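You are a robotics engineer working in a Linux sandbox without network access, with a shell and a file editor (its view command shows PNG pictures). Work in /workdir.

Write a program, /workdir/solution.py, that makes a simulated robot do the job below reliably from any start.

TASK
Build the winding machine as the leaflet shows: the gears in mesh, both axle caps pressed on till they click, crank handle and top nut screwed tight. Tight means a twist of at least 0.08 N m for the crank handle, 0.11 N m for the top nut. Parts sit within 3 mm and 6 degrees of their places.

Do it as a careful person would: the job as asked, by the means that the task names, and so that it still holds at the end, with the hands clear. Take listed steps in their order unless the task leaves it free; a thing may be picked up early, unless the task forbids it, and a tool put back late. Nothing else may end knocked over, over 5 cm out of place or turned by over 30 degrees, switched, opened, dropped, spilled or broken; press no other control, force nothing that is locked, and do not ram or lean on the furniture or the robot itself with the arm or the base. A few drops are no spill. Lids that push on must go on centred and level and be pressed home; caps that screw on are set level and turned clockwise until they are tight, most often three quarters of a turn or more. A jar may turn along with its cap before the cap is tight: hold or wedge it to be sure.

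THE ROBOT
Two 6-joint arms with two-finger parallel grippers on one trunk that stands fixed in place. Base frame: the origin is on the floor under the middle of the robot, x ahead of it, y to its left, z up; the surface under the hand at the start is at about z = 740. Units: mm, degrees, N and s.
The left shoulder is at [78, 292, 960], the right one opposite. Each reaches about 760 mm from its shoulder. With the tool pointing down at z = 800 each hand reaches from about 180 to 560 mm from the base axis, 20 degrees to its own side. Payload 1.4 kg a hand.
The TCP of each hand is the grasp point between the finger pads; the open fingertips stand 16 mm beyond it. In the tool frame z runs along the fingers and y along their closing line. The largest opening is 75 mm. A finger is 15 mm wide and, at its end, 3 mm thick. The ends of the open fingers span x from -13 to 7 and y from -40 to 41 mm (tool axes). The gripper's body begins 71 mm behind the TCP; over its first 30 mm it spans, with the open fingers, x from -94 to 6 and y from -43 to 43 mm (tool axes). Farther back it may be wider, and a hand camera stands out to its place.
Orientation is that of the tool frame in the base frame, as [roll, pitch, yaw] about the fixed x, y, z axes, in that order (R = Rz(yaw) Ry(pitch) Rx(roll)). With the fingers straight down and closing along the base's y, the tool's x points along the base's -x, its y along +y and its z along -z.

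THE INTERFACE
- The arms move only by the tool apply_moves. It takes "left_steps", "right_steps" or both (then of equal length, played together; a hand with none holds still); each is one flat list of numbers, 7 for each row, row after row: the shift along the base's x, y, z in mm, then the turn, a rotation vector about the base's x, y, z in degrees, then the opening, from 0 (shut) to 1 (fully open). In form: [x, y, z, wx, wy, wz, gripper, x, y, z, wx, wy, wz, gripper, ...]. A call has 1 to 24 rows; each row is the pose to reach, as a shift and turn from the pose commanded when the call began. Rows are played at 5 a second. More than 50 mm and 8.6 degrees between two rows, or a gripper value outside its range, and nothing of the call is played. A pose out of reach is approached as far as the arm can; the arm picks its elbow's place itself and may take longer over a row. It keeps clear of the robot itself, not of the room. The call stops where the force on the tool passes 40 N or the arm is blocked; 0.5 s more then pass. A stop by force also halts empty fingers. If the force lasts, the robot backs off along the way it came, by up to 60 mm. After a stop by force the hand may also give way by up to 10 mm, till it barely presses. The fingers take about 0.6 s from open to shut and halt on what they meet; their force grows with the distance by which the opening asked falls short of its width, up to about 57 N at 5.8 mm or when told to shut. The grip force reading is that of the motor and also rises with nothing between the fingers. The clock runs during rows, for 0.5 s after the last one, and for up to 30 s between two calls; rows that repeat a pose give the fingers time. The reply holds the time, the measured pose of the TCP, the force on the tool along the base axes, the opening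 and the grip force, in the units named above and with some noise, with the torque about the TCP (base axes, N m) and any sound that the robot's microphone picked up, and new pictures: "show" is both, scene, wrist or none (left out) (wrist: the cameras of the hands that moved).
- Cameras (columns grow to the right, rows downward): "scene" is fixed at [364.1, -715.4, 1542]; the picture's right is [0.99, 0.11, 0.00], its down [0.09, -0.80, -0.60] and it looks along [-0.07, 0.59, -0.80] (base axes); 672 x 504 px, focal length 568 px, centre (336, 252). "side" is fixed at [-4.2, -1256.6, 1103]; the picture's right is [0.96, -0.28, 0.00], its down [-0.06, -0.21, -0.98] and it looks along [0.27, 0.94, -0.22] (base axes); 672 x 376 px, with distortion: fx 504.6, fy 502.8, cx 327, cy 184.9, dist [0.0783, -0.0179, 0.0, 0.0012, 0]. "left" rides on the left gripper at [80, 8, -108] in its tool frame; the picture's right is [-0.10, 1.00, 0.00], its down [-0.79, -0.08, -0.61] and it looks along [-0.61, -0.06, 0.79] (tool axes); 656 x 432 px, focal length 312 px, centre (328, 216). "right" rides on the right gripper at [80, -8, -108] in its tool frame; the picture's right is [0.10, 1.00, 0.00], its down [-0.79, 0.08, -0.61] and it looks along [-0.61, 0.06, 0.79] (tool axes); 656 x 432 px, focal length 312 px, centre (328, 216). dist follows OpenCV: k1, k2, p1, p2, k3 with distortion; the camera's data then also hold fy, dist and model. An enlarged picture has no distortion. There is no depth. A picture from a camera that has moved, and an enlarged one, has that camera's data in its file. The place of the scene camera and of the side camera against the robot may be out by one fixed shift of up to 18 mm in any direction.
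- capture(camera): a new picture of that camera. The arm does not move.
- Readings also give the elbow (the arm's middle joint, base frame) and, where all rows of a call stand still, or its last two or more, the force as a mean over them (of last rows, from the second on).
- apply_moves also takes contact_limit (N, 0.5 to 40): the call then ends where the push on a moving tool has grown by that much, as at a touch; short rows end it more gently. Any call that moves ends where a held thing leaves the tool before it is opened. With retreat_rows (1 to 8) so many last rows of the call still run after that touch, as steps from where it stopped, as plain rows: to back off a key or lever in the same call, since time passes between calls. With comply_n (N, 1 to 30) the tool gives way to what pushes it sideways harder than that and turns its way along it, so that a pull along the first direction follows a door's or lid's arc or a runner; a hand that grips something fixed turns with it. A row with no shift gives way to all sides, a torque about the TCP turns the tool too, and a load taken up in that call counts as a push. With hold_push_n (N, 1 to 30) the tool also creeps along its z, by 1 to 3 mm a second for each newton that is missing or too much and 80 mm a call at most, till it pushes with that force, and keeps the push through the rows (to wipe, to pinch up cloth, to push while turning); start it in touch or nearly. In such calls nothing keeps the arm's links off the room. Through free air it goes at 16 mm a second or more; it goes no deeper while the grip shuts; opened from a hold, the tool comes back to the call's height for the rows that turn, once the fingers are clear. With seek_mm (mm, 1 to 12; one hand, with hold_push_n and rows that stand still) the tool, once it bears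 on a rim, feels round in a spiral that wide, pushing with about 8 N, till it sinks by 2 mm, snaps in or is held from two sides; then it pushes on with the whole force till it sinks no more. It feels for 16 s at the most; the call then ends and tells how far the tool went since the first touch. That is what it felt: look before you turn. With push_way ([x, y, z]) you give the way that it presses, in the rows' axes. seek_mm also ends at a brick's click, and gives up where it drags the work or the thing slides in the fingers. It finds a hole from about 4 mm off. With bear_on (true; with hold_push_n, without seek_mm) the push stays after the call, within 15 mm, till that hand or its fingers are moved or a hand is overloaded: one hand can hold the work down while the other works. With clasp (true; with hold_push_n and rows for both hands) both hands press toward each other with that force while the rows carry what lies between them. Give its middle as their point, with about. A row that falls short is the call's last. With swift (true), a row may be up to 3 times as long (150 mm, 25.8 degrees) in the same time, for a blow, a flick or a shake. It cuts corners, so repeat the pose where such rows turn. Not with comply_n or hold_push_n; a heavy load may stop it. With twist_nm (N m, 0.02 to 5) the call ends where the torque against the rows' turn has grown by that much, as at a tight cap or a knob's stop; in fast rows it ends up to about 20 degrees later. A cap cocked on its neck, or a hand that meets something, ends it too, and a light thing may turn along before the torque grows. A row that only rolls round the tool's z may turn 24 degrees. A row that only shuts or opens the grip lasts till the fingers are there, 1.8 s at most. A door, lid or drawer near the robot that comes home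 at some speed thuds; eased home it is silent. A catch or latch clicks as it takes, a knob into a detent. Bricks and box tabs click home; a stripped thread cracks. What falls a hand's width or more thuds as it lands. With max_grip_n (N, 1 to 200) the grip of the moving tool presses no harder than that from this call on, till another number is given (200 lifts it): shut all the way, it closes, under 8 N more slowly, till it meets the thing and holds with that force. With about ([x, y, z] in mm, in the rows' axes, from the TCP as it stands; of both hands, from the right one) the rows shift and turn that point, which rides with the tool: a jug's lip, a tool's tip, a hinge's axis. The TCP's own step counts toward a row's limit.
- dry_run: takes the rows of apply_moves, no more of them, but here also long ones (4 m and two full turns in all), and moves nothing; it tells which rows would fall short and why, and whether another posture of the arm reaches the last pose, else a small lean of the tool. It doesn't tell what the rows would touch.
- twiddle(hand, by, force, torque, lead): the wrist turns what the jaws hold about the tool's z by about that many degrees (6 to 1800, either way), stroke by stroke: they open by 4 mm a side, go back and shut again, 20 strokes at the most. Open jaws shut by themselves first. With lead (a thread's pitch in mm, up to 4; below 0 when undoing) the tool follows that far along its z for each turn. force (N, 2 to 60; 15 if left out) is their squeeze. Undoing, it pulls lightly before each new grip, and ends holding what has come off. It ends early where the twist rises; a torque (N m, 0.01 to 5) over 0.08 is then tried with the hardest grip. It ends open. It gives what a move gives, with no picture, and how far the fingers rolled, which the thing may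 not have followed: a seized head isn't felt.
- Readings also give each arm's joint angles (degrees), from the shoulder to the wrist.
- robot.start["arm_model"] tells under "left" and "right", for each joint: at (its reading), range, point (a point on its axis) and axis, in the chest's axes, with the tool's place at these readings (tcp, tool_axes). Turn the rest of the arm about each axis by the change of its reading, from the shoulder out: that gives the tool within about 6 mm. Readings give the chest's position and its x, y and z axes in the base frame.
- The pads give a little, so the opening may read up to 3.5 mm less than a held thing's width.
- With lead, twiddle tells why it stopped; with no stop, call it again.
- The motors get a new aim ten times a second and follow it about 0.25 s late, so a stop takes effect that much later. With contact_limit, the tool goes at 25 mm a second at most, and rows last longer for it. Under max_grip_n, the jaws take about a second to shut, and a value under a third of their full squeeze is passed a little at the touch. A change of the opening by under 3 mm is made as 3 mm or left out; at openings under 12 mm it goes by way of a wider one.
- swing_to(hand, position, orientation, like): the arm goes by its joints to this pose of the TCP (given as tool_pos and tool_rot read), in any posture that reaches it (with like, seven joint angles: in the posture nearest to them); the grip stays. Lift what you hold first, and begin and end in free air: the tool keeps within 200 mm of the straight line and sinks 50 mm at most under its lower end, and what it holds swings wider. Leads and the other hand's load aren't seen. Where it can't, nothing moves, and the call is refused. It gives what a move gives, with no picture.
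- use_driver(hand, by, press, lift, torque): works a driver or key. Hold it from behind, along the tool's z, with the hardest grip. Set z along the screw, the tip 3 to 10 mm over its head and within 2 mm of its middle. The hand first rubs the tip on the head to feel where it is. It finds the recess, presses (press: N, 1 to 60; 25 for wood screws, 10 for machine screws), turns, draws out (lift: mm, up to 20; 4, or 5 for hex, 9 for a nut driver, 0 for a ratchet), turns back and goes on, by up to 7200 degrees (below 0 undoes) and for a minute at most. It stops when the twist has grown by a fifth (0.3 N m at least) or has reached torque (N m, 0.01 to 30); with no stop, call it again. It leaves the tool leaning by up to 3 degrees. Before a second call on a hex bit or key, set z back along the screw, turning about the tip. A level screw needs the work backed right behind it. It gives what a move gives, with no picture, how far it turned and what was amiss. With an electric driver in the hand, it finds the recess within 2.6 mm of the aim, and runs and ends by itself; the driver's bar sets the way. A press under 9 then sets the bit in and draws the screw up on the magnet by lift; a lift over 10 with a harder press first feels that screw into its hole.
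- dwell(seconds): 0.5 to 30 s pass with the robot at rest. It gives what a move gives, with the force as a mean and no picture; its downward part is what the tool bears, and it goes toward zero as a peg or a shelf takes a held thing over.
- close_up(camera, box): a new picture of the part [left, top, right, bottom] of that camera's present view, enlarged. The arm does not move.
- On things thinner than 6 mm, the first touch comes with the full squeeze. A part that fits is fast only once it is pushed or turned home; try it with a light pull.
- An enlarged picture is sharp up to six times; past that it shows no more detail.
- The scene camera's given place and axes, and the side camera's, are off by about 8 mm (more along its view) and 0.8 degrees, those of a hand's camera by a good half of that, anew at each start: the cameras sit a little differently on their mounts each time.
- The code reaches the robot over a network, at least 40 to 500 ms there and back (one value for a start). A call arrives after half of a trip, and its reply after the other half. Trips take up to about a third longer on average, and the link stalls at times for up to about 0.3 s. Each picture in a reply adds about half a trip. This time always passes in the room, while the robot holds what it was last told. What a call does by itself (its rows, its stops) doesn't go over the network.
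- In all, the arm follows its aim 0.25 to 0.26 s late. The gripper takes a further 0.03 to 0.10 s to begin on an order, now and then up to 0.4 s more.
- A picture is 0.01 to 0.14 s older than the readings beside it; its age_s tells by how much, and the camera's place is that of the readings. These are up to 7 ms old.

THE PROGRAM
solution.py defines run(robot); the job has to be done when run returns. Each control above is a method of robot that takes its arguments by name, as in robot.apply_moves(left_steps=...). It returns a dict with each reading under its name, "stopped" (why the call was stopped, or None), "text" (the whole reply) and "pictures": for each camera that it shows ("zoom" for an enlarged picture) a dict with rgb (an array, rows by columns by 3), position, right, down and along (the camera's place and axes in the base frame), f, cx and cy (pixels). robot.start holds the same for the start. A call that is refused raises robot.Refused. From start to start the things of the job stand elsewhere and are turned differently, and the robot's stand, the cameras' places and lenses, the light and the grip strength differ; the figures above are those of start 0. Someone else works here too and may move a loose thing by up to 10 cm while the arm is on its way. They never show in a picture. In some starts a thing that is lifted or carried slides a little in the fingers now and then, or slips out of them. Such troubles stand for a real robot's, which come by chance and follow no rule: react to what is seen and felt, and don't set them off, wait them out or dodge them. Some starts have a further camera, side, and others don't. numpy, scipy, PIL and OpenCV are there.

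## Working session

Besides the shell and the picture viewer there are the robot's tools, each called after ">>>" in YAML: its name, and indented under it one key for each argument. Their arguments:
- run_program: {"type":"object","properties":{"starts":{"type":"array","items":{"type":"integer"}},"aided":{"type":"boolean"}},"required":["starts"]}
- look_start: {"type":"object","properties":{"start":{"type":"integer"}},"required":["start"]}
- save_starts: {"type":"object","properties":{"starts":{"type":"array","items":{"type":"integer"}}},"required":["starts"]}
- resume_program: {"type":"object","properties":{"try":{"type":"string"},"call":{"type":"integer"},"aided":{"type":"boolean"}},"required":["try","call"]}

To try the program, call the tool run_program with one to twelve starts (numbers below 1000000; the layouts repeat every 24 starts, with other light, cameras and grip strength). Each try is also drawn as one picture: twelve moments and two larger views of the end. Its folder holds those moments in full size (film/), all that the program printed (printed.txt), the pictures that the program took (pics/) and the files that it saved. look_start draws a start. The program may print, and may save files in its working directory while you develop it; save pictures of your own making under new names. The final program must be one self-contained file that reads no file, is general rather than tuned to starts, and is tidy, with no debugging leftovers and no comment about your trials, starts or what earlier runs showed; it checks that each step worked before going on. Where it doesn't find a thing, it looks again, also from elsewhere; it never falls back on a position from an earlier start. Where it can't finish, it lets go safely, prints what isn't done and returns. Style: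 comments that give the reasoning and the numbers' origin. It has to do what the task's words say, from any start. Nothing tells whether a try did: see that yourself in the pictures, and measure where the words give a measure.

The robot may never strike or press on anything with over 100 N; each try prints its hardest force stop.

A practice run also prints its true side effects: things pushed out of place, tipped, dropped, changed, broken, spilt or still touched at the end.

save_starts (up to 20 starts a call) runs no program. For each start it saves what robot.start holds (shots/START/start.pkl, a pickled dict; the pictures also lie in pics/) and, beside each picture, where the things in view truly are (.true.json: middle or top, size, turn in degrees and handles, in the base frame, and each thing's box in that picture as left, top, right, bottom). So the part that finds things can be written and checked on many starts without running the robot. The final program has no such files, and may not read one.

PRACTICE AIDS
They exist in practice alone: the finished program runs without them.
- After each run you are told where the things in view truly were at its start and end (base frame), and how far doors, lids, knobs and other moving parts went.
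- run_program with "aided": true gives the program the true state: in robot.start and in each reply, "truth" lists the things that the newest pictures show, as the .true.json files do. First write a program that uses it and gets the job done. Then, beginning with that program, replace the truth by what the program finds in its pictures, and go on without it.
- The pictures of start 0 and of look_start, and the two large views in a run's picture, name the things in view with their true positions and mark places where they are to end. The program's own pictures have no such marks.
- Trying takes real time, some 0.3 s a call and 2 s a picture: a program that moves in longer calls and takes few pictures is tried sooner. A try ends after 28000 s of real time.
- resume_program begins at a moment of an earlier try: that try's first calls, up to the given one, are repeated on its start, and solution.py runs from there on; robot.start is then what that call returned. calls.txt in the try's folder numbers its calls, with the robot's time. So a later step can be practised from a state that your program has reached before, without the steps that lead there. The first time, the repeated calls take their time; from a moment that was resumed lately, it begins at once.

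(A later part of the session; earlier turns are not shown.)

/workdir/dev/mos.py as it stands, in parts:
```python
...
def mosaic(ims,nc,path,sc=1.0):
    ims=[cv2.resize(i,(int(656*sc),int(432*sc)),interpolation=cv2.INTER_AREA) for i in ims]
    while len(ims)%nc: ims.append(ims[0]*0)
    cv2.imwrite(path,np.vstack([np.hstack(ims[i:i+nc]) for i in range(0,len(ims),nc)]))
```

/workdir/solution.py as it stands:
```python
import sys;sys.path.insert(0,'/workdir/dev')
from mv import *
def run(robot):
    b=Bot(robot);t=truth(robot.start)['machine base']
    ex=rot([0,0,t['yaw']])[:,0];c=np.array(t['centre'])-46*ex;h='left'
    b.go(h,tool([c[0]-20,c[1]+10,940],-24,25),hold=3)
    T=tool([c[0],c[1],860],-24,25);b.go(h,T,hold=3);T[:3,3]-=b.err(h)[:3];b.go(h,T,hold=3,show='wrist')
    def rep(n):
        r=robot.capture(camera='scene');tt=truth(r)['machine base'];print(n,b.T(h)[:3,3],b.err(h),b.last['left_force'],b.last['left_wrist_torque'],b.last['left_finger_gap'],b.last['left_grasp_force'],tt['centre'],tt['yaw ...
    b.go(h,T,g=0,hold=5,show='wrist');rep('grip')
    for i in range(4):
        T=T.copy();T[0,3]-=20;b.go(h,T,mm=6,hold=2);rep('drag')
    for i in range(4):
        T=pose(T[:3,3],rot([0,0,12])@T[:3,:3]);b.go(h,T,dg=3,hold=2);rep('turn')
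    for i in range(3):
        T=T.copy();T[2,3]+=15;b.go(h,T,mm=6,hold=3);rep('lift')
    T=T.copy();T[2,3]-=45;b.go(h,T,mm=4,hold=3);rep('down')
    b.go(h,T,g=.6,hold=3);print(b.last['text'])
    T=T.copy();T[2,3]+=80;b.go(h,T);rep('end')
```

```bash
cd /workdir; cat dev/mv.py dev/vis.py dev/geo.py dev/ba.py dev/tr.py dev/mos.py
```

```text
from kin import *
import pickle
np.set_printoptions(precision=2,suppress=True,linewidth=170)
class Bot:
    def __init__(s,robot):
        s.r=robot;s.last=robot.start
        s.cmd={h:s.T(h) for h in SIDE};s.grip={h:1.0 for h in SIDE};s.log=[]
    def T(s,h):
        return pose(s.last[h+'_tool_pos'],Rot.from_euler('xyz',s.last[h+'_tool_rot'],degrees=True).as_matrix())
    def q(s,h): return np.delete(s.last[h+'_joint angles'],2)
    def rows(s,h,Ts,g=None):
        T0=s.cmd[h];out=[]
        for T in Ts:
            out+=list(T[:3,3]-T0[:3,3])+list(rvec(T[:3,:3]@T0[:3,:3].T))+[s.grip[h] if g is None else g]
        return [float(x) for x in out]
    def play(s,h,Ts,g=None,**k):
        k.setdefault('show','none')
        r=s.r.apply_moves(**{h+'_steps':s.rows(h,Ts,g)},**k)
        s.last=r;s.cmd[h]=Ts[-1]
        if g is not None:s.grip[h]=g
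        if r['stopped']:
            print('STOP',r['stopped']);s.cmd[h]=s.T(h)
        return r
    def go(s,h,T,g=None,mm=35,dg=7,hold=1,**k):
        T0=s.cmd[h];w=rvec(T[:3,:3]@T0[:3,:3].T);d=T[:3,3]-T0[:3,3]
        n=int(max(1,np.ceil(np.linalg.norm(d)/mm),np.ceil(np.linalg.norm(w)/dg)))
        Ts=[pose(T0[:3,3]+d*i/n,rot(w*i/n)@T0[:3,:3]) for i in range(1,n+1)]+[T]*hold
        while Ts:
            r=s.play(h,Ts[:24],g,**k);Ts=Ts[24:]
            if r['stopped']:break
        return r
    def err(s,h):
        T=s.T(h);C=s.cmd[h]
        return np.r_[T[:3,3]-C[:3,3],rvec(T[:3,:3]@C[:3,:3].T)]
    def snap(s,cam,box=None,tag=''):
        r=s.r.capture(camera=cam) if box is None else s.r.close_up(camera=cam,box=[float(b) for b in box])
        p=r['pictures'][cam if box is None else 'zoom']
        s.log.append(dict(cam=cam,box=box,pic=p,tag=tag,truth=r.get('truth'),read={k:v for k,v in s.last.items() if k not in('pictures','text')},keys=list(r)))
        return p
    def save(s): pickle.dump(s.log,open('log.pkl','wb'))
def proj(p,X):
    d=np.asarray(X,float)-p['position'];z=d@p['along']
    return np.stack([p['cx']+p['f']*(d@p['right'])/z,p['cy']+p['f']*(d@p['down'])/z],-1)
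def zoom_at(b,h,X,rad,p=None,tag=''):
    """zoom on a ball"""
    T=b.T(h)@b.cam[h]
    d=(inv(T)@np.r_[X,1])[:3];u=np.array([328+311.6*d[0]/d[2],216+311.6*d[1]/d[2]])
    hh=min(215,max(36,311.6*rad/d[2]*1.1));hw=hh*656/432
    u=np.clip(u,[hw,hh],[656-hw,432-hh])
    return b.snap(h,[u[0]-hw,u[1]-hh,u[0]+hw,u[1]+hh],tag)
def campose(p): return pose(p['position'],np.array([p['right'],p['down'],p['along']]).T)
def mkcam(b):
    b.cam={h:inv(b.T(h))@campose(b.r.start['pictures'][h]) for h in SIDE}
def truth(r): 
    d={}
    for t in r['truth']:
        n=t['name'];n=n+'2' if n in d else n;d[n]=t
    return d
import cv2
from kin import *

def apply(T,P): return np.asarray(P,float)@T[:3,:3].T+T[:3,3]

class Lathe:
    """A round solid (or hole) about a vertical axis, from its (radius, height) profile."""
    def __init__(s,profile,at=(0,0),hole=False,skip=()):
        s.r,s.z=np.array(profile,float).T;s.at=np.array([at[0],at[1],0.]);s.hole=hole;s.skip=skip
    def inside(s,P,m):
        r=np.hypot(P[...,0]-s.at[0],P[...,1]-s.at[1]);z=P[...,2]
        rr=np.minimum(np.interp(z-m,s.z,s.r),np.interp(z+m,s.z,s.r)) if m>0 else np.maximum(np.interp(z-m,s.z,s.r),np.interp(z+m,s.z,s.r))
        return (r<rr-m)&(z>s.z[0]+m)&(z<s.z[-1]-m)
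    def edges(s,eye,step):
        out=[]
        for i,(r,z) in enumerate(zip(s.r,s.z)):
            if r>0 and i not in s.skip:
                a=np.linspace(0,2*np.pi,int(np.clip(2*np.pi*r/step,16,160)),endpoint=False)
                c,n=np.cos(a),np.sin(a)
                out.append((np.c_[r*c,r*n,z+0*a]+s.at,np.c_[-n,c,0*a],('c',i)))
        e=eye-s.at;d,az=np.hypot(e[0],e[1]),np.arctan2(e[1],e[0])
        for i in range(len(s.r)-1):
            h=s.z[i+1]-s.z[i]
            if h<0.8*step or s.hole: continue
            k=(s.r[i+1]-s.r[i])/h
            c=(s.r[i]+k*(e[2]-s.z[i]))/max(d,1e-6)
            if abs(c)<0.97:
                n=int(np.clip(h/step,1,40));t=(np.arange(n)+.5)/n*h
                for a in (az+np.arccos(c),az-np.arccos(c)):
                    v=np.array([k*np.cos(a),k*np.sin(a),1])
                    out.append((s.at+[s.r[i]*np.cos(a),s.r[i]*np.sin(a),s.z[i]]+t[:,None]*v,np.tile(unit(v),(n,1)),('l',i)))
        return out

class Prism:
    """An upright solid (or hole) whose outline is star-shaped about its middle."""
    def __init__(s,outline,z0,z1,at=(0,0),hole=False,posts=(),rims=(0,1)):
        s.o=np.array(outline,float);s.z=(z0,z1);s.at=np.array([at[0],at[1],0.]);s.hole=hole;s.posts=posts;s.rims=rims
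        t=np.linspace(0,1,60,endpoint=False)[None,:,None]
        p=(s.o[:,None]*(1-t)+np.roll(s.o,-1,0)[:,None]*t).reshape(-1,2)
        s.table=np.interp(np.linspace(-np.pi,np.pi,2881),np.arctan2(p[:,1],p[:,0]),np.hypot(*p.T),period=2*np.pi)
    def inside(s,P,m):
        x,y,z=P[...,0]-s.at[0],P[...,1]-s.at[1],P[...,2]
        return (np.hypot(x,y)<s.table[np.rint((np.arctan2(y,x)/np.pi+1)*1440).astype(int)]-2*m)&(z>s.z[0]+m)&(z<s.z[1]-m)
    def edges(s,eye,step):
        d=np.roll(s.o,-1,0)-s.o;L=np.hypot(*d.T);n=np.clip(np.round(L/step),1,60).astype(int)
        i=np.repeat(np.arange(len(n)),n);t=np.concatenate([(np.arange(k)+.5)/k for k in n])
        p=s.o[i]+t[:,None]*d[i];v=np.c_[d[i]/L[i,None],0*t]
        out=[(np.c_[p,s.z[k]+0*t]+s.at,v,('c',k)) for k in s.rims]
        h=s.z[1]-s.z[0];k=int(np.clip(h/step,1,30));z=s.z[0]+(np.arange(k)+.5)/k*h
        if len(s.posts):
            P=np.c_[np.repeat(s.o[list(s.posts)],k,0),np.tile(z,len(s.posts))]+s.at
            out.append((P,np.tile([0,0,1.],(len(P),1)),('l',0)))
        return out

class Shape:
    def __init__(s,*solids):
        s.solids=solids
        P=np.vstack([e[0] for b in solids for e in b.edges(np.array([1e3,0,0]),3)])
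        s.lo,s.hi=P.min(0),P.max(0);s.mid=(s.lo+s.hi)/2;s.radius=np.linalg.norm(P-s.mid,axis=1).max()
        s.points=P
    def inside(s,P,m=0.12):
        out=np.all((P>s.lo-1)&(P<s.hi+1),-1);Q=P[out];hit=np.zeros(len(Q),bool)
        for b in s.solids:
            hit=hit&~b.inside(Q,-m) if b.hole else hit|b.inside(Q,m)
        out[out]=hit
        return out
    def hides(s,P,eye):
        """Which of the points (shape's frame) it hides from the eye."""
        d=eye-P;L=np.linalg.norm(d,axis=1);d=d/L[:,None]
        with np.errstate(divide='ignore',invalid='ignore'):
            a,b=(s.lo-P)/d,(s.hi-P)/d
        t0=np.maximum(np.nanmax(np.minimum(a,b),1),0);t1=np.minimum(np.nanmin(np.maximum(a,b),1),L)
        k=t1>t0;out=np.zeros(len(P),bool)
        t=t0[k,None]+(t1-t0)[k,None]*np.linspace(0.05,1,28)**1.8
        out[k]=s.inside(P[k,None]+t[...,None]*d[k,None]).any(1)
        return out
    def edges(s,eye,step,ids=False):
        E=[(p,t,(j,)+tag) for j,b in enumerate(s.solids) for p,t,tag in b.edges(eye,step)]
        P,V=np.vstack([e[0] for e in E]),np.vstack([e[1] for e in E])
        k=~s.hides(P,eye)
        if ids: return P[k],V[k],np.array([str(e[2]) for e in E for _ in e[0]])[k]
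        return P[k],V[k]

def rect(a,b): return [(a/2,-b/2),(a/2,b/2),(-a/2,b/2),(-a/2,-b/2)]

class Pic:
    def __init__(s,p):
        s.rgb=p['rgb'];s.f=p['f'];s.c=np.array([p['cx'],p['cy']])-0.5
        s.h,s.w=s.rgb.shape[:2];s.blur={};s.free=None
        R=np.array([p['right'],p['down'],p['along']]).T;u,_,v=np.linalg.svd(R)
        s.T=pose(p['position'],u@v)
    def px(s,P):
        return s.c+s.f*P[...,:2]/np.maximum(P[...,2:],1)
    def smooth(s,sg):
        if sg not in s.blur:
            g=np.log(cv2.GaussianBlur(s.rgb.astype(np.float32),(0,0),sg)+12)
            s.blur[sg]=cv2.transform(g,np.array([[.33,.34,.33],[1.5,-1.5,0],[.5,.5,-1]],np.float32))
        return s.blur[sg]

def skew_jac(pic,P,n,pivot):
    """Pixels along n per mm of shift and per degree of turn about the pivot."""
    g=pic.f/P[:,2:]*np.c_[n,-(n*P[:,:2]).sum(1)/P[:,2]]
    return np.c_[g,np.cross(P-pivot,g)*np.pi/180]

def samples(shape,T,pic,others=(),spacing=7,ids=False):
    eye=inv(T)[:3,3];z=max(60,apply(T,shape.mid)[2])
    E=shape.edges(eye,max(0.7,spacing*z/pic.f),ids)
    P=apply(T,E[0]);u=pic.px(P)
    k=(P[:,2]>30)&(u[:,0]>3)&(u[:,0]<pic.w-4)&(u[:,1]>3)&(u[:,1]<pic.h-4)
    if pic.free is not None:
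        k[k]=pic.free[u[k,1].astype(int),u[k,0].astype(int)]>0
    for o,To in others:
        I=inv(To);k[k]=~o.hides(apply(I,P[k]),I[:3,3])
    return [e[k] for e in E]

def normals(pic,P,V):
    t=V[:,:2]-P[:,:2]*V[:,2:]/P[:,2:];t/=np.linalg.norm(t,axis=1)[:,None]+1e-9
    return np.c_[-t[:,1],t[:,0]]

def search(pic,u,n,reach):
    """Edge strength along each normal."""
    sg=0.7 if reach<7 else 1.2 if reach<16 else 2.2
    d=np.arange(-np.ceil(reach/sg)*1.5-1,np.ceil(reach/sg)*1.5+2)*sg/1.5
    img=pic.smooth(sg);t=np.c_[n[:,1],-n[:,0]]*sg*2;v=0
    for k in (-1,0,1):
        g=((u+k*t)[:,None]+d[None,:,None]*n[:,None]).astype(np.float32)
        v=v+cv2.remap(img,g[...,0],g[...,1],cv2.INTER_CUBIC if sg<1 else cv2.INTER_LINEAR,borderMode=cv2.BORDER_REPLICATE)
    return d[1:-1],np.linalg.norm(v[:,2:]-v[:,:-2],axis=2)/3

def peaks(d,g,keep=3):
    a,b,c=g[:,:-2],g[:,1:-1],g[:,2:]
    top=np.where((b>a)&(b>=c),b,0)
    off=d[1:-1]+(d[1]-d[0])*np.clip(.5*(a-c)/np.minimum(a-2*b+c,-1e-6),-.5,.5)
    i=np.argsort(-top,1)[:,:keep]
    return np.take_along_axis(off,i,1),np.take_along_axis(top,i,1)

def nudge(T,x,pivot):
    R=rot(x[3:]);return pose(pivot-R@pivot+x[:3],R)@T

def gap6(T,T0,mid):
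    return np.r_[apply(T,mid)-apply(T0,mid),rvec(T[:3,:3]@T0[:3,:3].T)]

def fit(shape,T,pics,info,others=(),reach=(6,3,1.5,0.8),T0=None,mid=None):
    """Pose of the shape in the camera's frame from the edges in the pictures."""
    T0=T if T0 is None else T0;mid=shape.mid if mid is None else mid
    for mm in reach:
        pivot=apply(T,mid);J,D,G,S=[],[],[],[]
        for pic in pics:
            p,v=samples(shape,T,pic,others)
            if len(p)<3: continue
            P=apply(T,p);n=normals(pic,P,v@T[:3,:3].T)
            r=float(np.clip(mm*pic.f/max(60,np.median(P[:,2])),2.5,45))
            off,g=peaks(*search(pic,pic.px(P),n,r))
            J.append(skew_jac(pic,P,n,pivot));D.append(off);G.append(g);S.append(np.full(len(p),r))
        if not J: return T,0.0,info,0
        J,D,G,S=np.vstack(J),np.vstack(D),np.vstack(G),np.concatenate(S)
        q=G**2/(G**2+0.035**2)*(0.5+0.5*G/(G.max(1)[:,None]+1e-9))
        x=np.zeros(6);x0=gap6(T,T0,mid)
        for k in (0.7,0.5,0.4,0.3,0.25,0.2,0.2):
            s=np.maximum(k*S,0.6)[:,None];e=D-(J@x)[:,None]
            w=q*np.exp(-.5*(e/s)**2);w/=w.sum(1)[:,None]+0.15
            w=w/(2*s)**2
            H=J.T@(J*w.sum(1)[:,None])+info
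            x=np.linalg.solve(H,J.T@(w*D).sum(1)-info@x0)
        T=nudge(T,x,pivot)
    e=D-(J@x)[:,None];tol=np.maximum(0.9,0.25*S)[:,None]
    score=float((q*np.exp(-.5*(e/tol)**2)).max(1).mean())
    return T,score,H,len(J)

def prior(mm,deg): return np.diag(1/np.r_[np.broadcast_to(mm,3),np.broadcast_to(deg,3)].astype(float)**2)

def draw(pic,items,sc=1):
    im=cv2.resize(pic.rgb[:,:,::-1],None,fx=sc,fy=sc,interpolation=cv2.INTER_CUBIC).copy()
    for i,(sh,T) in enumerate(items):
        p,v=samples(sh,T,pic,[x for j,x in enumerate(items) if j!=i],spacing=5)
        for u in (pic.px(apply(T,p))+.5)*sc-.5:
            cv2.circle(im,tuple(np.rint(u*16).astype(int)),10,[(255,255,0),(255,0,255),(0,255,255),(255,128,0)][i%4],-1,cv2.LINE_AA,4)
    return im
from vis import *
def mkbase(H=22,xs=(-40,2,80),xg=-115,wr=11,wh=1.5,sq=15,hs=(46,55),ht=(141,151)):
    S=[Prism(rect(290,130),0,H,posts=range(4)),Prism(rect(sq,sq),0,H,at=(xg,0),hole=True,rims=(1,))]
    for x,h in zip(xs,(ht,hs,hs)):
        S.append(Lathe([(wr,H),(wr,H+wh),(4,H+wh),(4,h[0]),(3,h[0]),(3,h[1]-1),(2,h[1])],at=(x,0)))
    return Shape(*S)
def board(H=6): return Shape(Prism(rect(220,280),0,H))
def X0(h):
    s=SIDE[h];r=unit([-.098*s,.995,0]);a=unit([-.609,-.06*s,.791]);d=unit(np.cross(a,r));r=np.cross(d,a)
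    return pose([79.6,7.85*s,-108.5],np.array([r,d,a]).T)
class Wire:
    hole=False
    def __init__(s,pts,gap=75): s.p=np.array(pts,float);s.gap=gap
    def inside(s,P,m): return np.zeros(P.shape[:-1],bool)
    def edges(s,eye,step):
        out=[]
        for sg in (1,-1):
            p=(s.p+[0,s.gap/2,0])*[1,sg,1]
            for a,b in zip(p[:-1],p[1:]):
                n=max(2,int(np.linalg.norm(b-a)/step));t=(np.arange(n)+.5)/n
                out.append((a+(b-a)*(.08+.84*t[:,None]),np.tile(unit(b-a),(n,1)),('w',0)))
        return out
from geo import *
import pickle
np.set_printoptions(precision=2,suppress=True,linewidth=170)
def raw(shape,eye,step):
    E=[(p,t) for b in shape.solids for p,t,tag in b.edges(eye,step)]
    return np.vstack([e[0] for e in E]),np.vstack([e[1] for e in E])
def ba(mk,th,views,sig=3.0,reach=(3,2,1.5,1,.7,.5,.5),verbose=True,mask=None):
    """views: list of dict(T,pics,info,T0,others)"""
    keys=list(th);th0=dict(th);th=dict(th)
    for mm in reach:
        sh=mk(**th);shs=[mk(**{**th,k:th[k]+2e-4}) for k in keys];K=len(keys)
        A=np.diag([1/(sig.get(k,3) if isinstance(sig,dict) else sig)**2 for k in keys]);b=-A@np.array([th[k]-th0[k] for k in keys]);st=[]
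        for v in views:
            T=v['T'];eye=inv(T)[:3,3];piv=apply(T,sh.mid);Js=[];Ws=[];Ds=[]
            for pic in v['pics']:
                z=max(60,piv[2]);step=max(.5,5*z/pic.f)
                for s2 in [sh]+shs: s2.solids[0].gap=getattr(pic,"gap",75)
                p,t=raw(sh,eye,step);k=~sh.hides(p,eye);P=apply(T,p);u=pic.px(P)
                k&=(P[:,2]>30)&(u[:,0]>3)&(u[:,0]<pic.w-4)&(u[:,1]>3)&(u[:,1]<pic.h-4)
                if pic.free is not None: k[k]=pic.free[u[k,1].astype(int),u[k,0].astype(int)]>0
                for o,To in v.get('others',()):
                    I=inv(To);k[k]=~o.hides(apply(I,P[k]),I[:3,3])
                if k.sum()<3: continue
                n=normals(pic,P[k],t[k]@T[:3,:3].T);J=skew_jac(pic,P[k],n,piv);Jg=[]
                for s2 in shs:
                    p2,_=raw(s2,eye,step)
                    Jg.append((J[:,:3]*((p2[k]-p[k])@T[:3,:3].T)).sum(1)/2e-4 if len(p2)==len(p) else np.zeros(k.sum()))
                r=float(np.clip(mm*pic.f/np.median(P[k,2]),2.5,45))
                D,G=peaks(*search(pic,u[k],n,r));q=G**2/(G**2+.035**2)*(0.5+0.5*G/(G.max(1)[:,None]+1e-9));s=max(.6,.45*r)
                w=q*np.exp(-.5*(D/s)**2);w/=w.sum(1)[:,None]+.15;w/=(2*max(.6,.2*r))**2
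                Js.append(np.c_[J,np.array(Jg).T]);Ws.append(w.sum(1));Ds.append((w*D).sum(1))
            if not Js: st.append(None);continue
            J=np.vstack(Js);H=J.T@(J*np.concatenate(Ws)[:,None]);g=J.T@np.concatenate(Ds)
            H[:6,:6]+=v['info'];g[:6]-=v['info']@gap6(T,v['T0'],sh.mid)
            Hi=np.linalg.inv(H[:6,:6]);A+=H[6:,6:]-H[6:,:6]@Hi@H[:6,6:];b+=g[6:]-H[6:,:6]@Hi@g[:6];st.append((Hi,H[:6,6:],g[:6],piv))
        d=np.linalg.solve(A,b)
        for v,s in zip(views,st):
            if s: v['T']=nudge(v['T'],s[0]@(s[2]-s[1]@d),s[3])
        th={k:th[k]+x for k,x in zip(keys,d)}
    if verbose: print(' '.join(f'{k}={th[k]:.2f}({s:.2f})' for k,s in zip(keys,np.sqrt(np.diag(np.linalg.inv(A))))))
    return th
def darkmask(pic,th=62):
    g=cv2.GaussianBlur(pic.rgb,(0,0),1.2).astype(float)
    m=((g.max(2)<th)&(g.max(2)-g.min(2)<0.3*g.max(2)+2)).astype(np.uint8)
    k=int(max(5,pic.f/311*5));m=cv2.morphologyEx(m,cv2.MORPH_OPEN,np.ones((k,k),np.uint8))
    pic.free=1-cv2.dilate(m,np.ones((9,9),np.uint8))
def groups(L):
    out=[]
    for l in L:
        if out and np.abs(out[-1][0]['pic']['position']-l['pic']['position']).max()<.6 and out[-1][0]['cam']==l['cam']: out[-1].append(l)
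        else: out.append([l])
    return out
import json,numpy as np
def things(s):
    T={}
    for cam in ['scene','right','left','side']:
        for t in json.load(open(f'/workdir/shots/{s}/pics/000_{cam}.true.json'))['things']:
            T[(t['name'],tuple(t['centre']))]=t
    d={}
    for k,t in sorted(T.items()): d[k[0]+'2' if k[0] in d else k[0]]=t
    return d
import pickle,cv2,numpy as np,sys
def mosaic(ims,nc,path,sc=1.0):
    ims=[cv2.resize(i,(int(656*sc),int(432*sc)),interpolation=cv2.INTER_AREA) for i in ims]
    while len(ims)%nc: ims.append(ims[0]*0)
    cv2.imwrite(path,np.vstack([np.hstack(ims[i:i+nc]) for i in range(0,len(ims),nc)]))
```

View /workdir/start0/pics/000_scene.png

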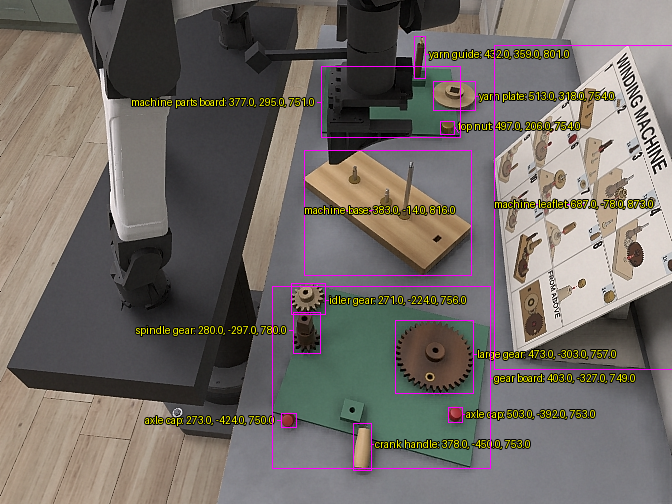

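```bash
cd /workdir; cat summ.py; python3 summ.py | head -80; ls v; cat shots/0/pics/000_scene.true.json | head -c 2500
```

```text
import json,glob,sys
for s in range(24):
    T={}
    for cam in ['scene','right','left','side']:
        try: d=json.load(open(f'shots/{s}/pics/000_{cam}.true.json'))
        except: continue
        for t in d['things']:
            T[(t['name'],tuple(t['centre']))]=t
    if not T: continue
    print('---',s, len(glob.glob(f'shots/{s}/pics/*.png')))
    print('; '.join(f"{t['name'].replace('machine ','')} {[int(x) for x in t['centre']]} y{t['yaw']:.0f}"+(f" T{t['tilt']}" if t['tilt'] else '') for k,t in sorted(T.items())))
--- 0 4
axle cap [273, -424, 750] y75 T28; axle cap [503, -392, 753] y-118; crank handle [378, -450, 753] y-178 T98; gear board [403, -327, 749] y-100; idler gear [271, -224, 756] y-34 T11; large gear [473, -303, 757] y-100; base [383, -14, 816] y141; leaflet [687, -78, 873] y-89; parts board [377, 295, 751] y-86; spindle gear [280, -297, 780] y169; top nut [497, 206, 754] y-161; winding core [282, 250, 776] y-97; yarn guide [432, 359, 801] y4; yarn plate [513, 318, 754] y-14
--- 1 4
axle cap [364, -130, 747] y-92; axle cap [498, -265, 753] y-175; crank handle [359, -292, 750] y-162 T90; gear board [525, -227, 749] y-92; idler gear [471, -144, 757] y-126; large gear [622, -218, 757] y85; base [460, 65, 816] y131; parts board [495, 393, 751] y-94; spindle gear [407, -346, 778] y-17 T15; top nut [669, 468, 748] y-41; winding core [429, 456, 776] y70; yarn guide [559, 448, 801] y-4; yarn plate [541, 299, 754] y169
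--- 2 4
axle cap [361, -261, 753] y67; axle cap [377, -366, 753] y149; crank handle [602, -317, 755] y171 T88; gear board [478, -345, 749] y-93; idler gear [345, -453, 756] y-36 T12; large gear [616, -447, 757] y8 T6; base [497, -49, 816] y-70; parts board [460, 300, 751] y-81; spindle gear [496, -259, 780] y-12; top nut [600, 365, 752] y-90 T21; winding core [321, 201, 774] y137 T14; yarn guide [510, 368, 801] y9; yarn plate [517, 214, 754] y28
--- 3 4
axle cap [356, -395, 753] y28; axle cap [570, -500, 747] y172; crank handle [525, -536, 749] y115 T88; gear board [433, -370, 749] y-91; idler gear [380, -279, 757] y-85; large gear [535, -384, 757] y-24; base [396, -107, 816] y-13; leaflet [690, -76, 873] y-91; parts board [416, 234, 751] y-92; spindle gear [282, -414, 778] y37 T16; top nut [565, 254, 752] y53 T22; winding core [564, 333, 774] y148 T15; yarn guide [478, 292, 801] y-2; yarn plate [475, 156, 754] y141
--- 4 4
axle cap [366, -413, 753] y-14; axle cap [605, -387, 753] y118; crank handle [363, -300, 755] y-109 T88; gear board [466, -335, 749] y-90; idler gear [306, -352, 754] y164 T8; large gear [518, -289, 757] y89; base [430, -60, 816] y10; parts board [453, 309, 751] y-81; spindle gear [630, -257, 777] y-86 T9; top nut [314, 225, 751] y22 T18; winding core [535, 286, 776] y-112; yarn guide [502, 378, 801] y9; yarn plate [321, 386, 754] y76
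--- 5 4
axle cap [292, -282, 753] y-166; axle cap [405, -284, 753] y-74; crank handle [258, -192, 755] y138 T88; gear board [376, -207, 749] y-94; idler gear [221, -275, 755] y142 T10; large gear [444, -193, 757] y100; base [357, 108, 816] y-7; leaflet [636, 70, 873] y-90; parts board [382, 397, 751] y-89; spindle gear [244, -121, 780] y23; top nut [299, 291, 754] y114; winding core [417, 358, 776] y25; yarn guide [441, 458, 801] y1; yarn plate [224, 412, 752] y-17 T6
--- 6 4
axle cap [426, -552, 747] y175; axle cap [566, -559, 747] y-73 T180; crank handle [429, -385, 755] y148 T88; gear board [459, -424, 749] y-89; idler gear [312, -357, 756] y165 T12; large gear [523, -387, 757] y-89; base [440, -132, 816] y62; parts board [466, 175, 751] y-90; spindle gear [344, -459, 780] y138; top nut [418, 194, 754] y-54; winding core [511, 301, 774] y-177 T12; yarn guide [526, 235, 801] y0; yarn plate [564, 129, 754] y-115
--- 7 4
axle cap [388, -456, 753] y167; axle cap [493, -553, 750] y-26 T28; crank handle [390, -293, 749] y-115 T88; gear board [452, -434, 749] y-91; idler gear [306, -503, 756] y-33 T12; large gear [532, -392, 757] y73; base [436, -110, 816] y-99; parts board [460, 176, 751] y-90; spindle gear [335, -386, 780] y-49; top nut [453, 293, 752] y31 T25; winding core [303, 141, 773] y-83 T11; yarn guide [520, 236, 801] y0; yarn plate [599, 233, 754] y72
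--- 8 4
axle cap [271, -336, 750] y118 T25; axle cap [567, -427, 750] y-132 T28; crank handle [241, -409, 749] y-180 T87; gear board [419, -362, 749] y-89; idler gear [338, -274, 757] y-14; large gear [476, -304, 757] y-35; base [395, -118, 816] y-9; leaflet [678, -62, 873] y-91; parts board [392, 215, 751] y-80; spindle gear [467, -486, 778] y-57 T13; top nut [260, 196, 754] y105; winding core [573, 281, 770] y117; yarn guide [441, 285, 801] y10; yarn plate [374, 187, 754] y-106
--- 9 4
axle cap [317, -552, 753] y-174; axle cap [555, -517, 753] y-112; crank handle [304, -389, 755] y91 T88; gear board [419, -443, 749] y-89; idler gear [261, -474, 755] y-160 T8; large gear [484, -384, 757] y27; base [390, -76, 816] y163; parts board [420, 183, 751] y-92; spindle gear [339, -323, 778] y140 T15; top nut [257, 265, 748] y82; winding core [367, 293, 776] y150; yarn guide [482, 241, 801] y-2; yarn plate [303, 170, 754] y59
--- 10 4
axle cap [432, -351, 753] y162; axle cap [496, -504, 750] y28 T24; crank handle [678, -468, 755] y-70 T88; gear board [566, -385, 749] y-90; idler gear [423, -453, 756] y-78 T13; large gear [577, -271, 757] y91 T6; base [523, -115, 816] y-178; parts board [582, 235, 751] y-92; spindle gear [455, -293, 780] y-153; top nut [488, 120, 752] y-1 T22; winding core [533, 343, 776] y-126; yarn guide [644, 294, 801] y-2; yarn plate [717, 207, 754] y-165
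--- 11 4
axle cap [259, -359, 747] y17; axle cap [552, -422, 753] y-130; crank handle [284, -322, 755] y-95 T87; gear board [424, -370, 749] y-89; idler gear [363, -347, 757] y-139; large gear [488, -333, 757] y-89; base [377, -55, 816] y-161; leaflet [699, -49, 873] y-90; parts board [391, 242, 751] y-109; spindle gear [339, -462, 780] y-27; top nut [386, 289, 754] y152; winding core [297, 255, 776] y97; yarn guide [467, 279, 801] y-19; yarn plate [406, 157, 754] y130
--- 12 4
axle cap [360, -272, 747] y146; axle cap [398, -175, 753] y-49; crank handle [690, -320, 749] y25 T88; gear board [522, -236, 749] y-88; idler gear [465, -211, 757] y10; large gear [601, -175, 757] y-17; base [501, 66, 816] y-160; parts board [503, 356, 751] y-108; spindle gear [415, -363, 778] y-28 T13; top nut [442, 273, 754] y-175; winding core [541, 474, 774] y-15 T13; yarn guide [578, 395, 801] y-18; yarn plate [557, 297, 754] y-108
--- 13 4
axle cap [396, -436, 750] y167 T27; axle cap [440, -366, 753] y-93; crank handle [555, -417, 749] y165 T88; gear board [395, -318, 749] y-94; idler gear [275, -346, 757] y-11; large gear [478, -255, 757] y177; base [384, -54, 816] y-1; leaflet [659, -14, 873] y-89; parts board [400, 256, 751] y-92; spindle gear [266, -227, 780] y-68; top nut [267, 229, 754] y136; winding core [575, 349, 770] y-83; yarn guide [462, 314, 801] y-2; yarn plate [366, 186, 754] y-43
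--- 14 4
axle cap [393, -325, 753] y177; axle cap [395, -394, 753] y-166; crank handle [625, -389, 750] y176 T90; gear board [477, -287, 749] y-90; idler gear [323, -345, 755] y164 T9; large gear [616, -287, 757] y-90; base [451, 16, 816] y-30; parts board [424, 320, 751] y-99; spindle gear [306, -175, 774] y-62; top nut [388, 422, 754] y-84; winding core [369, 331, 776] y89; yarn guide [493, 370, 801] y-9; yarn plate [583, 358, 753] y90 T6
--- 15 4
axle cap [436, -492, 747] y11; axle cap [590, -505, 747] y-32; crank handle [467, -521, 749] y53 T88; gear board [530, -373, 749] y-91; idler gear [396, -270, 757] y31; large gear [577, -290, 757] y-2; base [483, -14, 816] y-2; parts board [516, 218, 751] y-97; spindle gear [514, -404, 780] y-83; top nut [538, 336, 752] y-129 T20; winding core [672, 240, 774] y-14 T14; yarn guide [583, 271, 801] y-7; yarn plate [462, 174, 754] y-36
--- 16 4
axle cap [548, -532, 753] y137; axle cap [617, -476, 747] y173; crank handle [586, -521, 755] y129 T88; gear board [452, -463, 749] y-83; idler gear [364, -411, 757] y156; large gear [524, -367, 757] y-157; base [401, -110, 816] y51; parts board [471, 175, 751] y-90; spindle gear [308, -528, 778] y169 T16; top nut [387, 262, 754] y-148; winding core [307, 184, 770] y-140; yarn guide [532, 235, 801] y0; yarn plate [429, 170, 754] y-63
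--- 17 4
axle cap [207, -421, 747] y43; axle cap [365, -364, 753] y32; crank handle [185, -388, 749] y36 T87; gear board [369, -371, 749] y-89; idler gear [219, -287, 756] y175 T10; large gear [432, -276, 757] y-172; base [324, -83, 816] y-178; leaflet [649, -112, 873] y-90; parts board [369, 277, 751] y-85; spindle gear [468, -455, 780] y-44; top nut [471, 336, 754] y-85; winding core [416, 287, 776] y-94; yarn guide [424, 341, 801] y5; yarn plate [250, 193, 754] y-81
--- 18 4
axle cap [288, -246, 753] y-7; axle cap [576, -381, 747] y116; crank handle [251, -223, 752] y131 T97; gear board [407, -290, 749] y-90; idler gear [402, -251, 757] y-87; large gear [514, -283, 757] y-96; base [368, 36, 816] y-105; leaflet [689, 26, 873] y-90; parts board [405, 349, 751] y-82; spindle gear [275, -383, 780] y74; top nut [393, 414, 754] y-27; winding core [408, 303, 776] y-168; yarn guide [456, 417, 801] y8; yarn plate [500, 322, 754] y-85
--- 19 4
axle cap [333, -475, 753] y70; axle cap [574, -372, 747] y-114; crank handle [224, -461, 749] y-140 T87; gear board [408, -384, 749] y-88; idler gear [301, -288, 757] y-94; large gear [456, -330, 757] y124; base [405, -28, 816] y-178; leaflet [683, -111, 873] y-89; parts board [400, 194, 751] y-86; spindle gear [295, -357, 780] y7; top nut [263, 235, 754] y22; winding core [256, 117, 775] y-2 T18; yarn guide [456, 258, 801] y4; yarn plate [391, 116, 754] y-92
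a.png
b.png
m0.png
m1.png
m2.png
{"time_s": 0.0, "things": [{"name": "machine base", "centre": [383.0, -14.0, 816.0], "size": [290.0, 130.0, 151.0], "yaw": 141.0, "tilt": 0, "foot_top_z": [740.0, 891.0], "box": [304, 150, 471, 275]}, {"name": "large gear", "centre": [473.0, -303.0, 757.0], "size": [114.0, 114.0, 22.0], "yaw": -100.0, "tilt": 0, "foot_top_z": [746.0, 768.0], "box": [395, 320, 473, 393]}, {"name": "idler gear", "centre": [271.0, -224.0, 756.0], "size": [54.0, 54.0, 22.0], "yaw": -34.0, "tilt": 11, "foot_top_z": [738.0, 773.0], "box": [291, 283, 325, 314]}, {"name": "spindle gear", "centre": [280.0, -297.0, 780.0], "size": [42.0, 42.0, 68.0], "yaw": 169.0, "tilt": 0, "foot_top_z": [746.0, 814.0], "box": [293, 312, 320, 353]}, {"name": "yarn plate", "centre": [513.0, 318.0, 754.0], "size": [90.0, 90.0, 16.0], "yaw": -14.0, "tilt": 0, "foot_top_z": [746.0, 762.0], "box": [433, 81, 475, 110]}, {"name": "winding core", "centre": [282.0, 250.0, 776.0], "size": [39.0, 39.0, 60.0], "yaw": -97.0, "tilt": 0, "foot_top_z": [746.0, 806.0]}, {"name": "yarn guide", "centre": [432.0, 359.0, 801.0], "size": [14.0, 23.0, 109.0], "yaw": 4.0, "tilt": 0, "foot_top_z": [747.0, 856.0], "box": [414, 36, 425, 78]}, {"name": "axle cap", "centre": [273.0, -424.0, 750.0], "size": [18.0, 18.0, 14.0], "yaw": 75.0, "tilt": 28, "foot_top_z": [739.0, 761.0], "box": [281, 413, 296, 427]}, {"name": "axle cap", "centre": [503.0, -392.0, 753.0], "size": [18.0, 18.0, 14.0], "yaw": -118.0, "tilt": 0, "foot_top_z": [746.0, 760.0], "box": [448, 407, 462, 422]}, {"name": "crank handle", "centre": [378.0, -450.0, 753.0], "size": [21.0, 21.0, 60.0], "yaw": -178.0, "tilt": 98, "foot_top_z": [735.0, 770.0], "box": [353, 423, 371, 470]}, {"name": "top nut", "centre": [497.0, 206.0, 754.0], "size": [26.0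, 26.0, 17.0], "yaw": -161.0, "tilt": 0, "foot_top_z": [746.0, 763.0], "box": [440, 121, 454, 134]}, {"name": "machine parts board", "centre": [377.0, 295.0, 751.0], "size": [220.0, 280.0, 22.0], "yaw": -86.0, "tilt": 0, "foot_top_z": [740.0, 762.0], "box": [321, 66, 460, 137]}, {"name": "gear board", "centre": [403.0, -327.0, 749.0], "size": [220.0, 280.0, 18.0], "yaw": -100.0, "tilt": 0, "foot_top_z": [740.0, 758.0], "box": [272, 286, 490, 468]}, {"name": "machine leaflet", "centre": [687.0, -78.0, 873.0], "size": [420.0, 193.0, 265.0], "yaw": -89.0, "tilt": 0, "foot_top_z": [740.0, 1005.0], "box": [494, 45, 672, 369]}]}
```

```bash
cd /workdir; python3 -c "
import pickle,sys
sys.path.insert(0,'dev')
from ba import *
from mos import *
L=pickle.load(open('runs/007_start11/log.pkl','rb'))
for i,l in enumerate(L): print(i,l['cam'],l['tag'],np.round(l['pic']['position']),np.round(l['pic']['along'],2),round(l['pic']['f']),l['pic']['rgb'].shape)
"; ls runs/007_start11; cat runs/007_start11/solution.py 2>/dev/null | head -60
```

```text
0 right large gear [ 428. -336.  980.] [ 0.62  0.06 -0.78] 312 (432, 656, 3)
1 right large gear [ 428. -336.  980.] [ 0.62  0.06 -0.78] 552 (432, 656, 3)
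2 right large gear [ 360. -337.  868.] [ 0.94  0.05 -0.33] 312 (432, 656, 3)
3 right large gear [ 360. -337.  868.] [ 0.94  0.05 -0.33] 414 (432, 656, 3)
4 right idler gear [ 302. -350.  975.] [ 0.62  0.06 -0.78] 312 (432, 656, 3)
5 right idler gear [ 302. -350.  976.] [ 0.62  0.06 -0.78] 911 (432, 656, 3)
6 right idler gear [ 236. -353.  871.] [ 0.94  0.05 -0.33] 312 (432, 656, 3)
7 right idler gear [ 236. -353.  871.] [ 0.94  0.05 -0.33] 692 (432, 656, 3)
8 right spindle gear [ 277. -465.  997.] [ 0.63  0.06 -0.78] 312 (432, 656, 3)
9 right spindle gear [ 277. -465.  997.] [ 0.62  0.06 -0.78] 785 (432, 656, 3)
10 right spindle gear [ 212. -468.  894.] [ 0.94  0.05 -0.32] 312 (432, 656, 3)
11 right spindle gear [ 212. -468.  894.] [ 0.94  0.05 -0.32] 594 (432, 656, 3)
12 right axle cap [ 197. -367.  964.] [ 0.62  0.07 -0.78] 312 (432, 656, 3)
13 right axle cap [ 197. -367.  964.] [ 0.62  0.07 -0.78] 1513 (432, 656, 3)
14 right axle cap [ 136. -365.  870.] [ 0.93  0.05 -0.36] 312 (432, 656, 3)
15 right axle cap [ 136. -365.  870.] [ 0.93  0.05 -0.36] 1167 (432, 656, 3)
16 right crank handle [ 228. -331.  976.] [ 0.58  0.07 -0.81] 312 (432, 656, 3)
17 right crank handle [ 228. -331.  976.] [ 0.58  0.07 -0.81] 866 (432, 656, 3)
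18 right crank handle [ 160. -329.  878.] [ 0.94  0.05 -0.35] 312 (432, 656, 3)
19 right crank handle [ 160. -329.  878.] [ 0.94  0.05 -0.35] 659 (432, 656, 3)
20 left yarn plate [341. 164. 976.] [ 0.6  -0.06 -0.8 ] 312 (432, 656, 3)
21 left yarn plate [341. 164. 976.] [ 0.6  -0.06 -0.8 ] 679 (432, 656, 3)
22 left yarn plate [280. 167. 865.] [ 0.94 -0.07 -0.33] 312 (432, 656, 3)
23 left yarn plate [280. 167. 864.] [ 0.94 -0.07 -0.33] 487 (432, 656, 3)
24 left winding core [234. 262. 991.] [ 0.61 -0.05 -0.79] 312 (432, 656, 3)
25 left winding core [234. 262. 991.] [ 0.61 -0.05 -0.79] 854 (432, 656, 3)
26 left winding core [171. 266. 892.] [ 0.95 -0.07 -0.31] 312 (432, 656, 3)
27 left winding core [171. 266. 892.] [ 0.95 -0.07 -0.31] 640 (432, 656, 3)
28 left yarn guide [333. 287. 949.] [ 0.95 -0.05 -0.31] 312 (432, 656, 3)
29 left yarn guide [333. 287. 949.] [ 0.95 -0.05 -0.31] 471 (432, 656, 3)
30 left top nut [324. 295. 972.] [ 0.61 -0.05 -0.79] 312 (432, 656, 3)
31 left top nut [324. 295. 972.] [ 0.61 -0.05 -0.79] 1334 (432, 656, 3)
32 left top nut [260. 297. 866.] [ 0.95 -0.06 -0.32] 312 (432, 656, 3)
33 left top nut [260. 297. 866.] [ 0.95 -0.06 -0.32] 988 (432, 656, 3)
calls.txt
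film
film.png
log.pkl
pics
printed.txt
solution.py
import sys;sys.path.insert(0,'/workdir/dev')
from mv import *
import time
def run(robot):
    b=Bot(robot);mkcam(b);t=truth(robot.start);t0=time.time()
    for h,names in (('right',['large gear','idler gear','spindle gear','axle cap','crank handle']),('left',['yarn plate','winding core','yarn guide','top nut'])):
        for n in names:
            c=np.array(t[n]['centre']);rad=max(t[n]['size'])/2+18
            for lean,dx,dz in((0,20,110),(35,0,70)):
                if n=='yarn guide': dz+=35
                T=tool([c[0]+dx,c[1],c[2]+dz],0,lean)
                if margin(h,T)<0: print('skip',n,lean);continue
                b.go(h,T,hold=2);print(n,b.err(h))
                b.snap(h,tag=n);zoom_at(b,h,c,rad,tag=n)
            b.go(h,pose(b.cmd[h][:3,3]*[1,1,0]+[0,0,920],b.cmd[h][:3,:3]))
    print(time.time()-t0)
    h='right'
    b.go(h,tool([350,-250,850]),hold=3)
    for ax in range(3):
      for d in [1,1,1,1,1,1,-1,-1,-1,-1,-1,-1,-1,-1]:
        T=b.cmd[h].copy();T[ax,3]+=d;b.go(h,T,hold=1);print(ax,T[:3,3],b.T(h)[:3,3],b.err(h)[3:],b.last['right_force'])
    print(time.time()-t0)
    b.save()
```

```bash
cd /workdir; python3 -c "
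import pickle,sys
sys.path.insert(0,'dev')
from ba import *
from mos import *
L=pickle.load(open('runs/007_start11/log.pkl','rb'))
mosaic([L[i]['pic']['rgb'][:,:,::-1] for i in (1,3,5,7,9,11)],2,'v/a.png')
mosaic([L[i]['pic']['rgb'][:,:,::-1] for i in (13,15,17,19,21,23)],2,'v/b.png')
mosaic([L[i]['pic']['rgb'][:,:,::-1] for i in (25,27,28,29,31,33)],2,'v/c.png')
"
```

```text
(no output)
```

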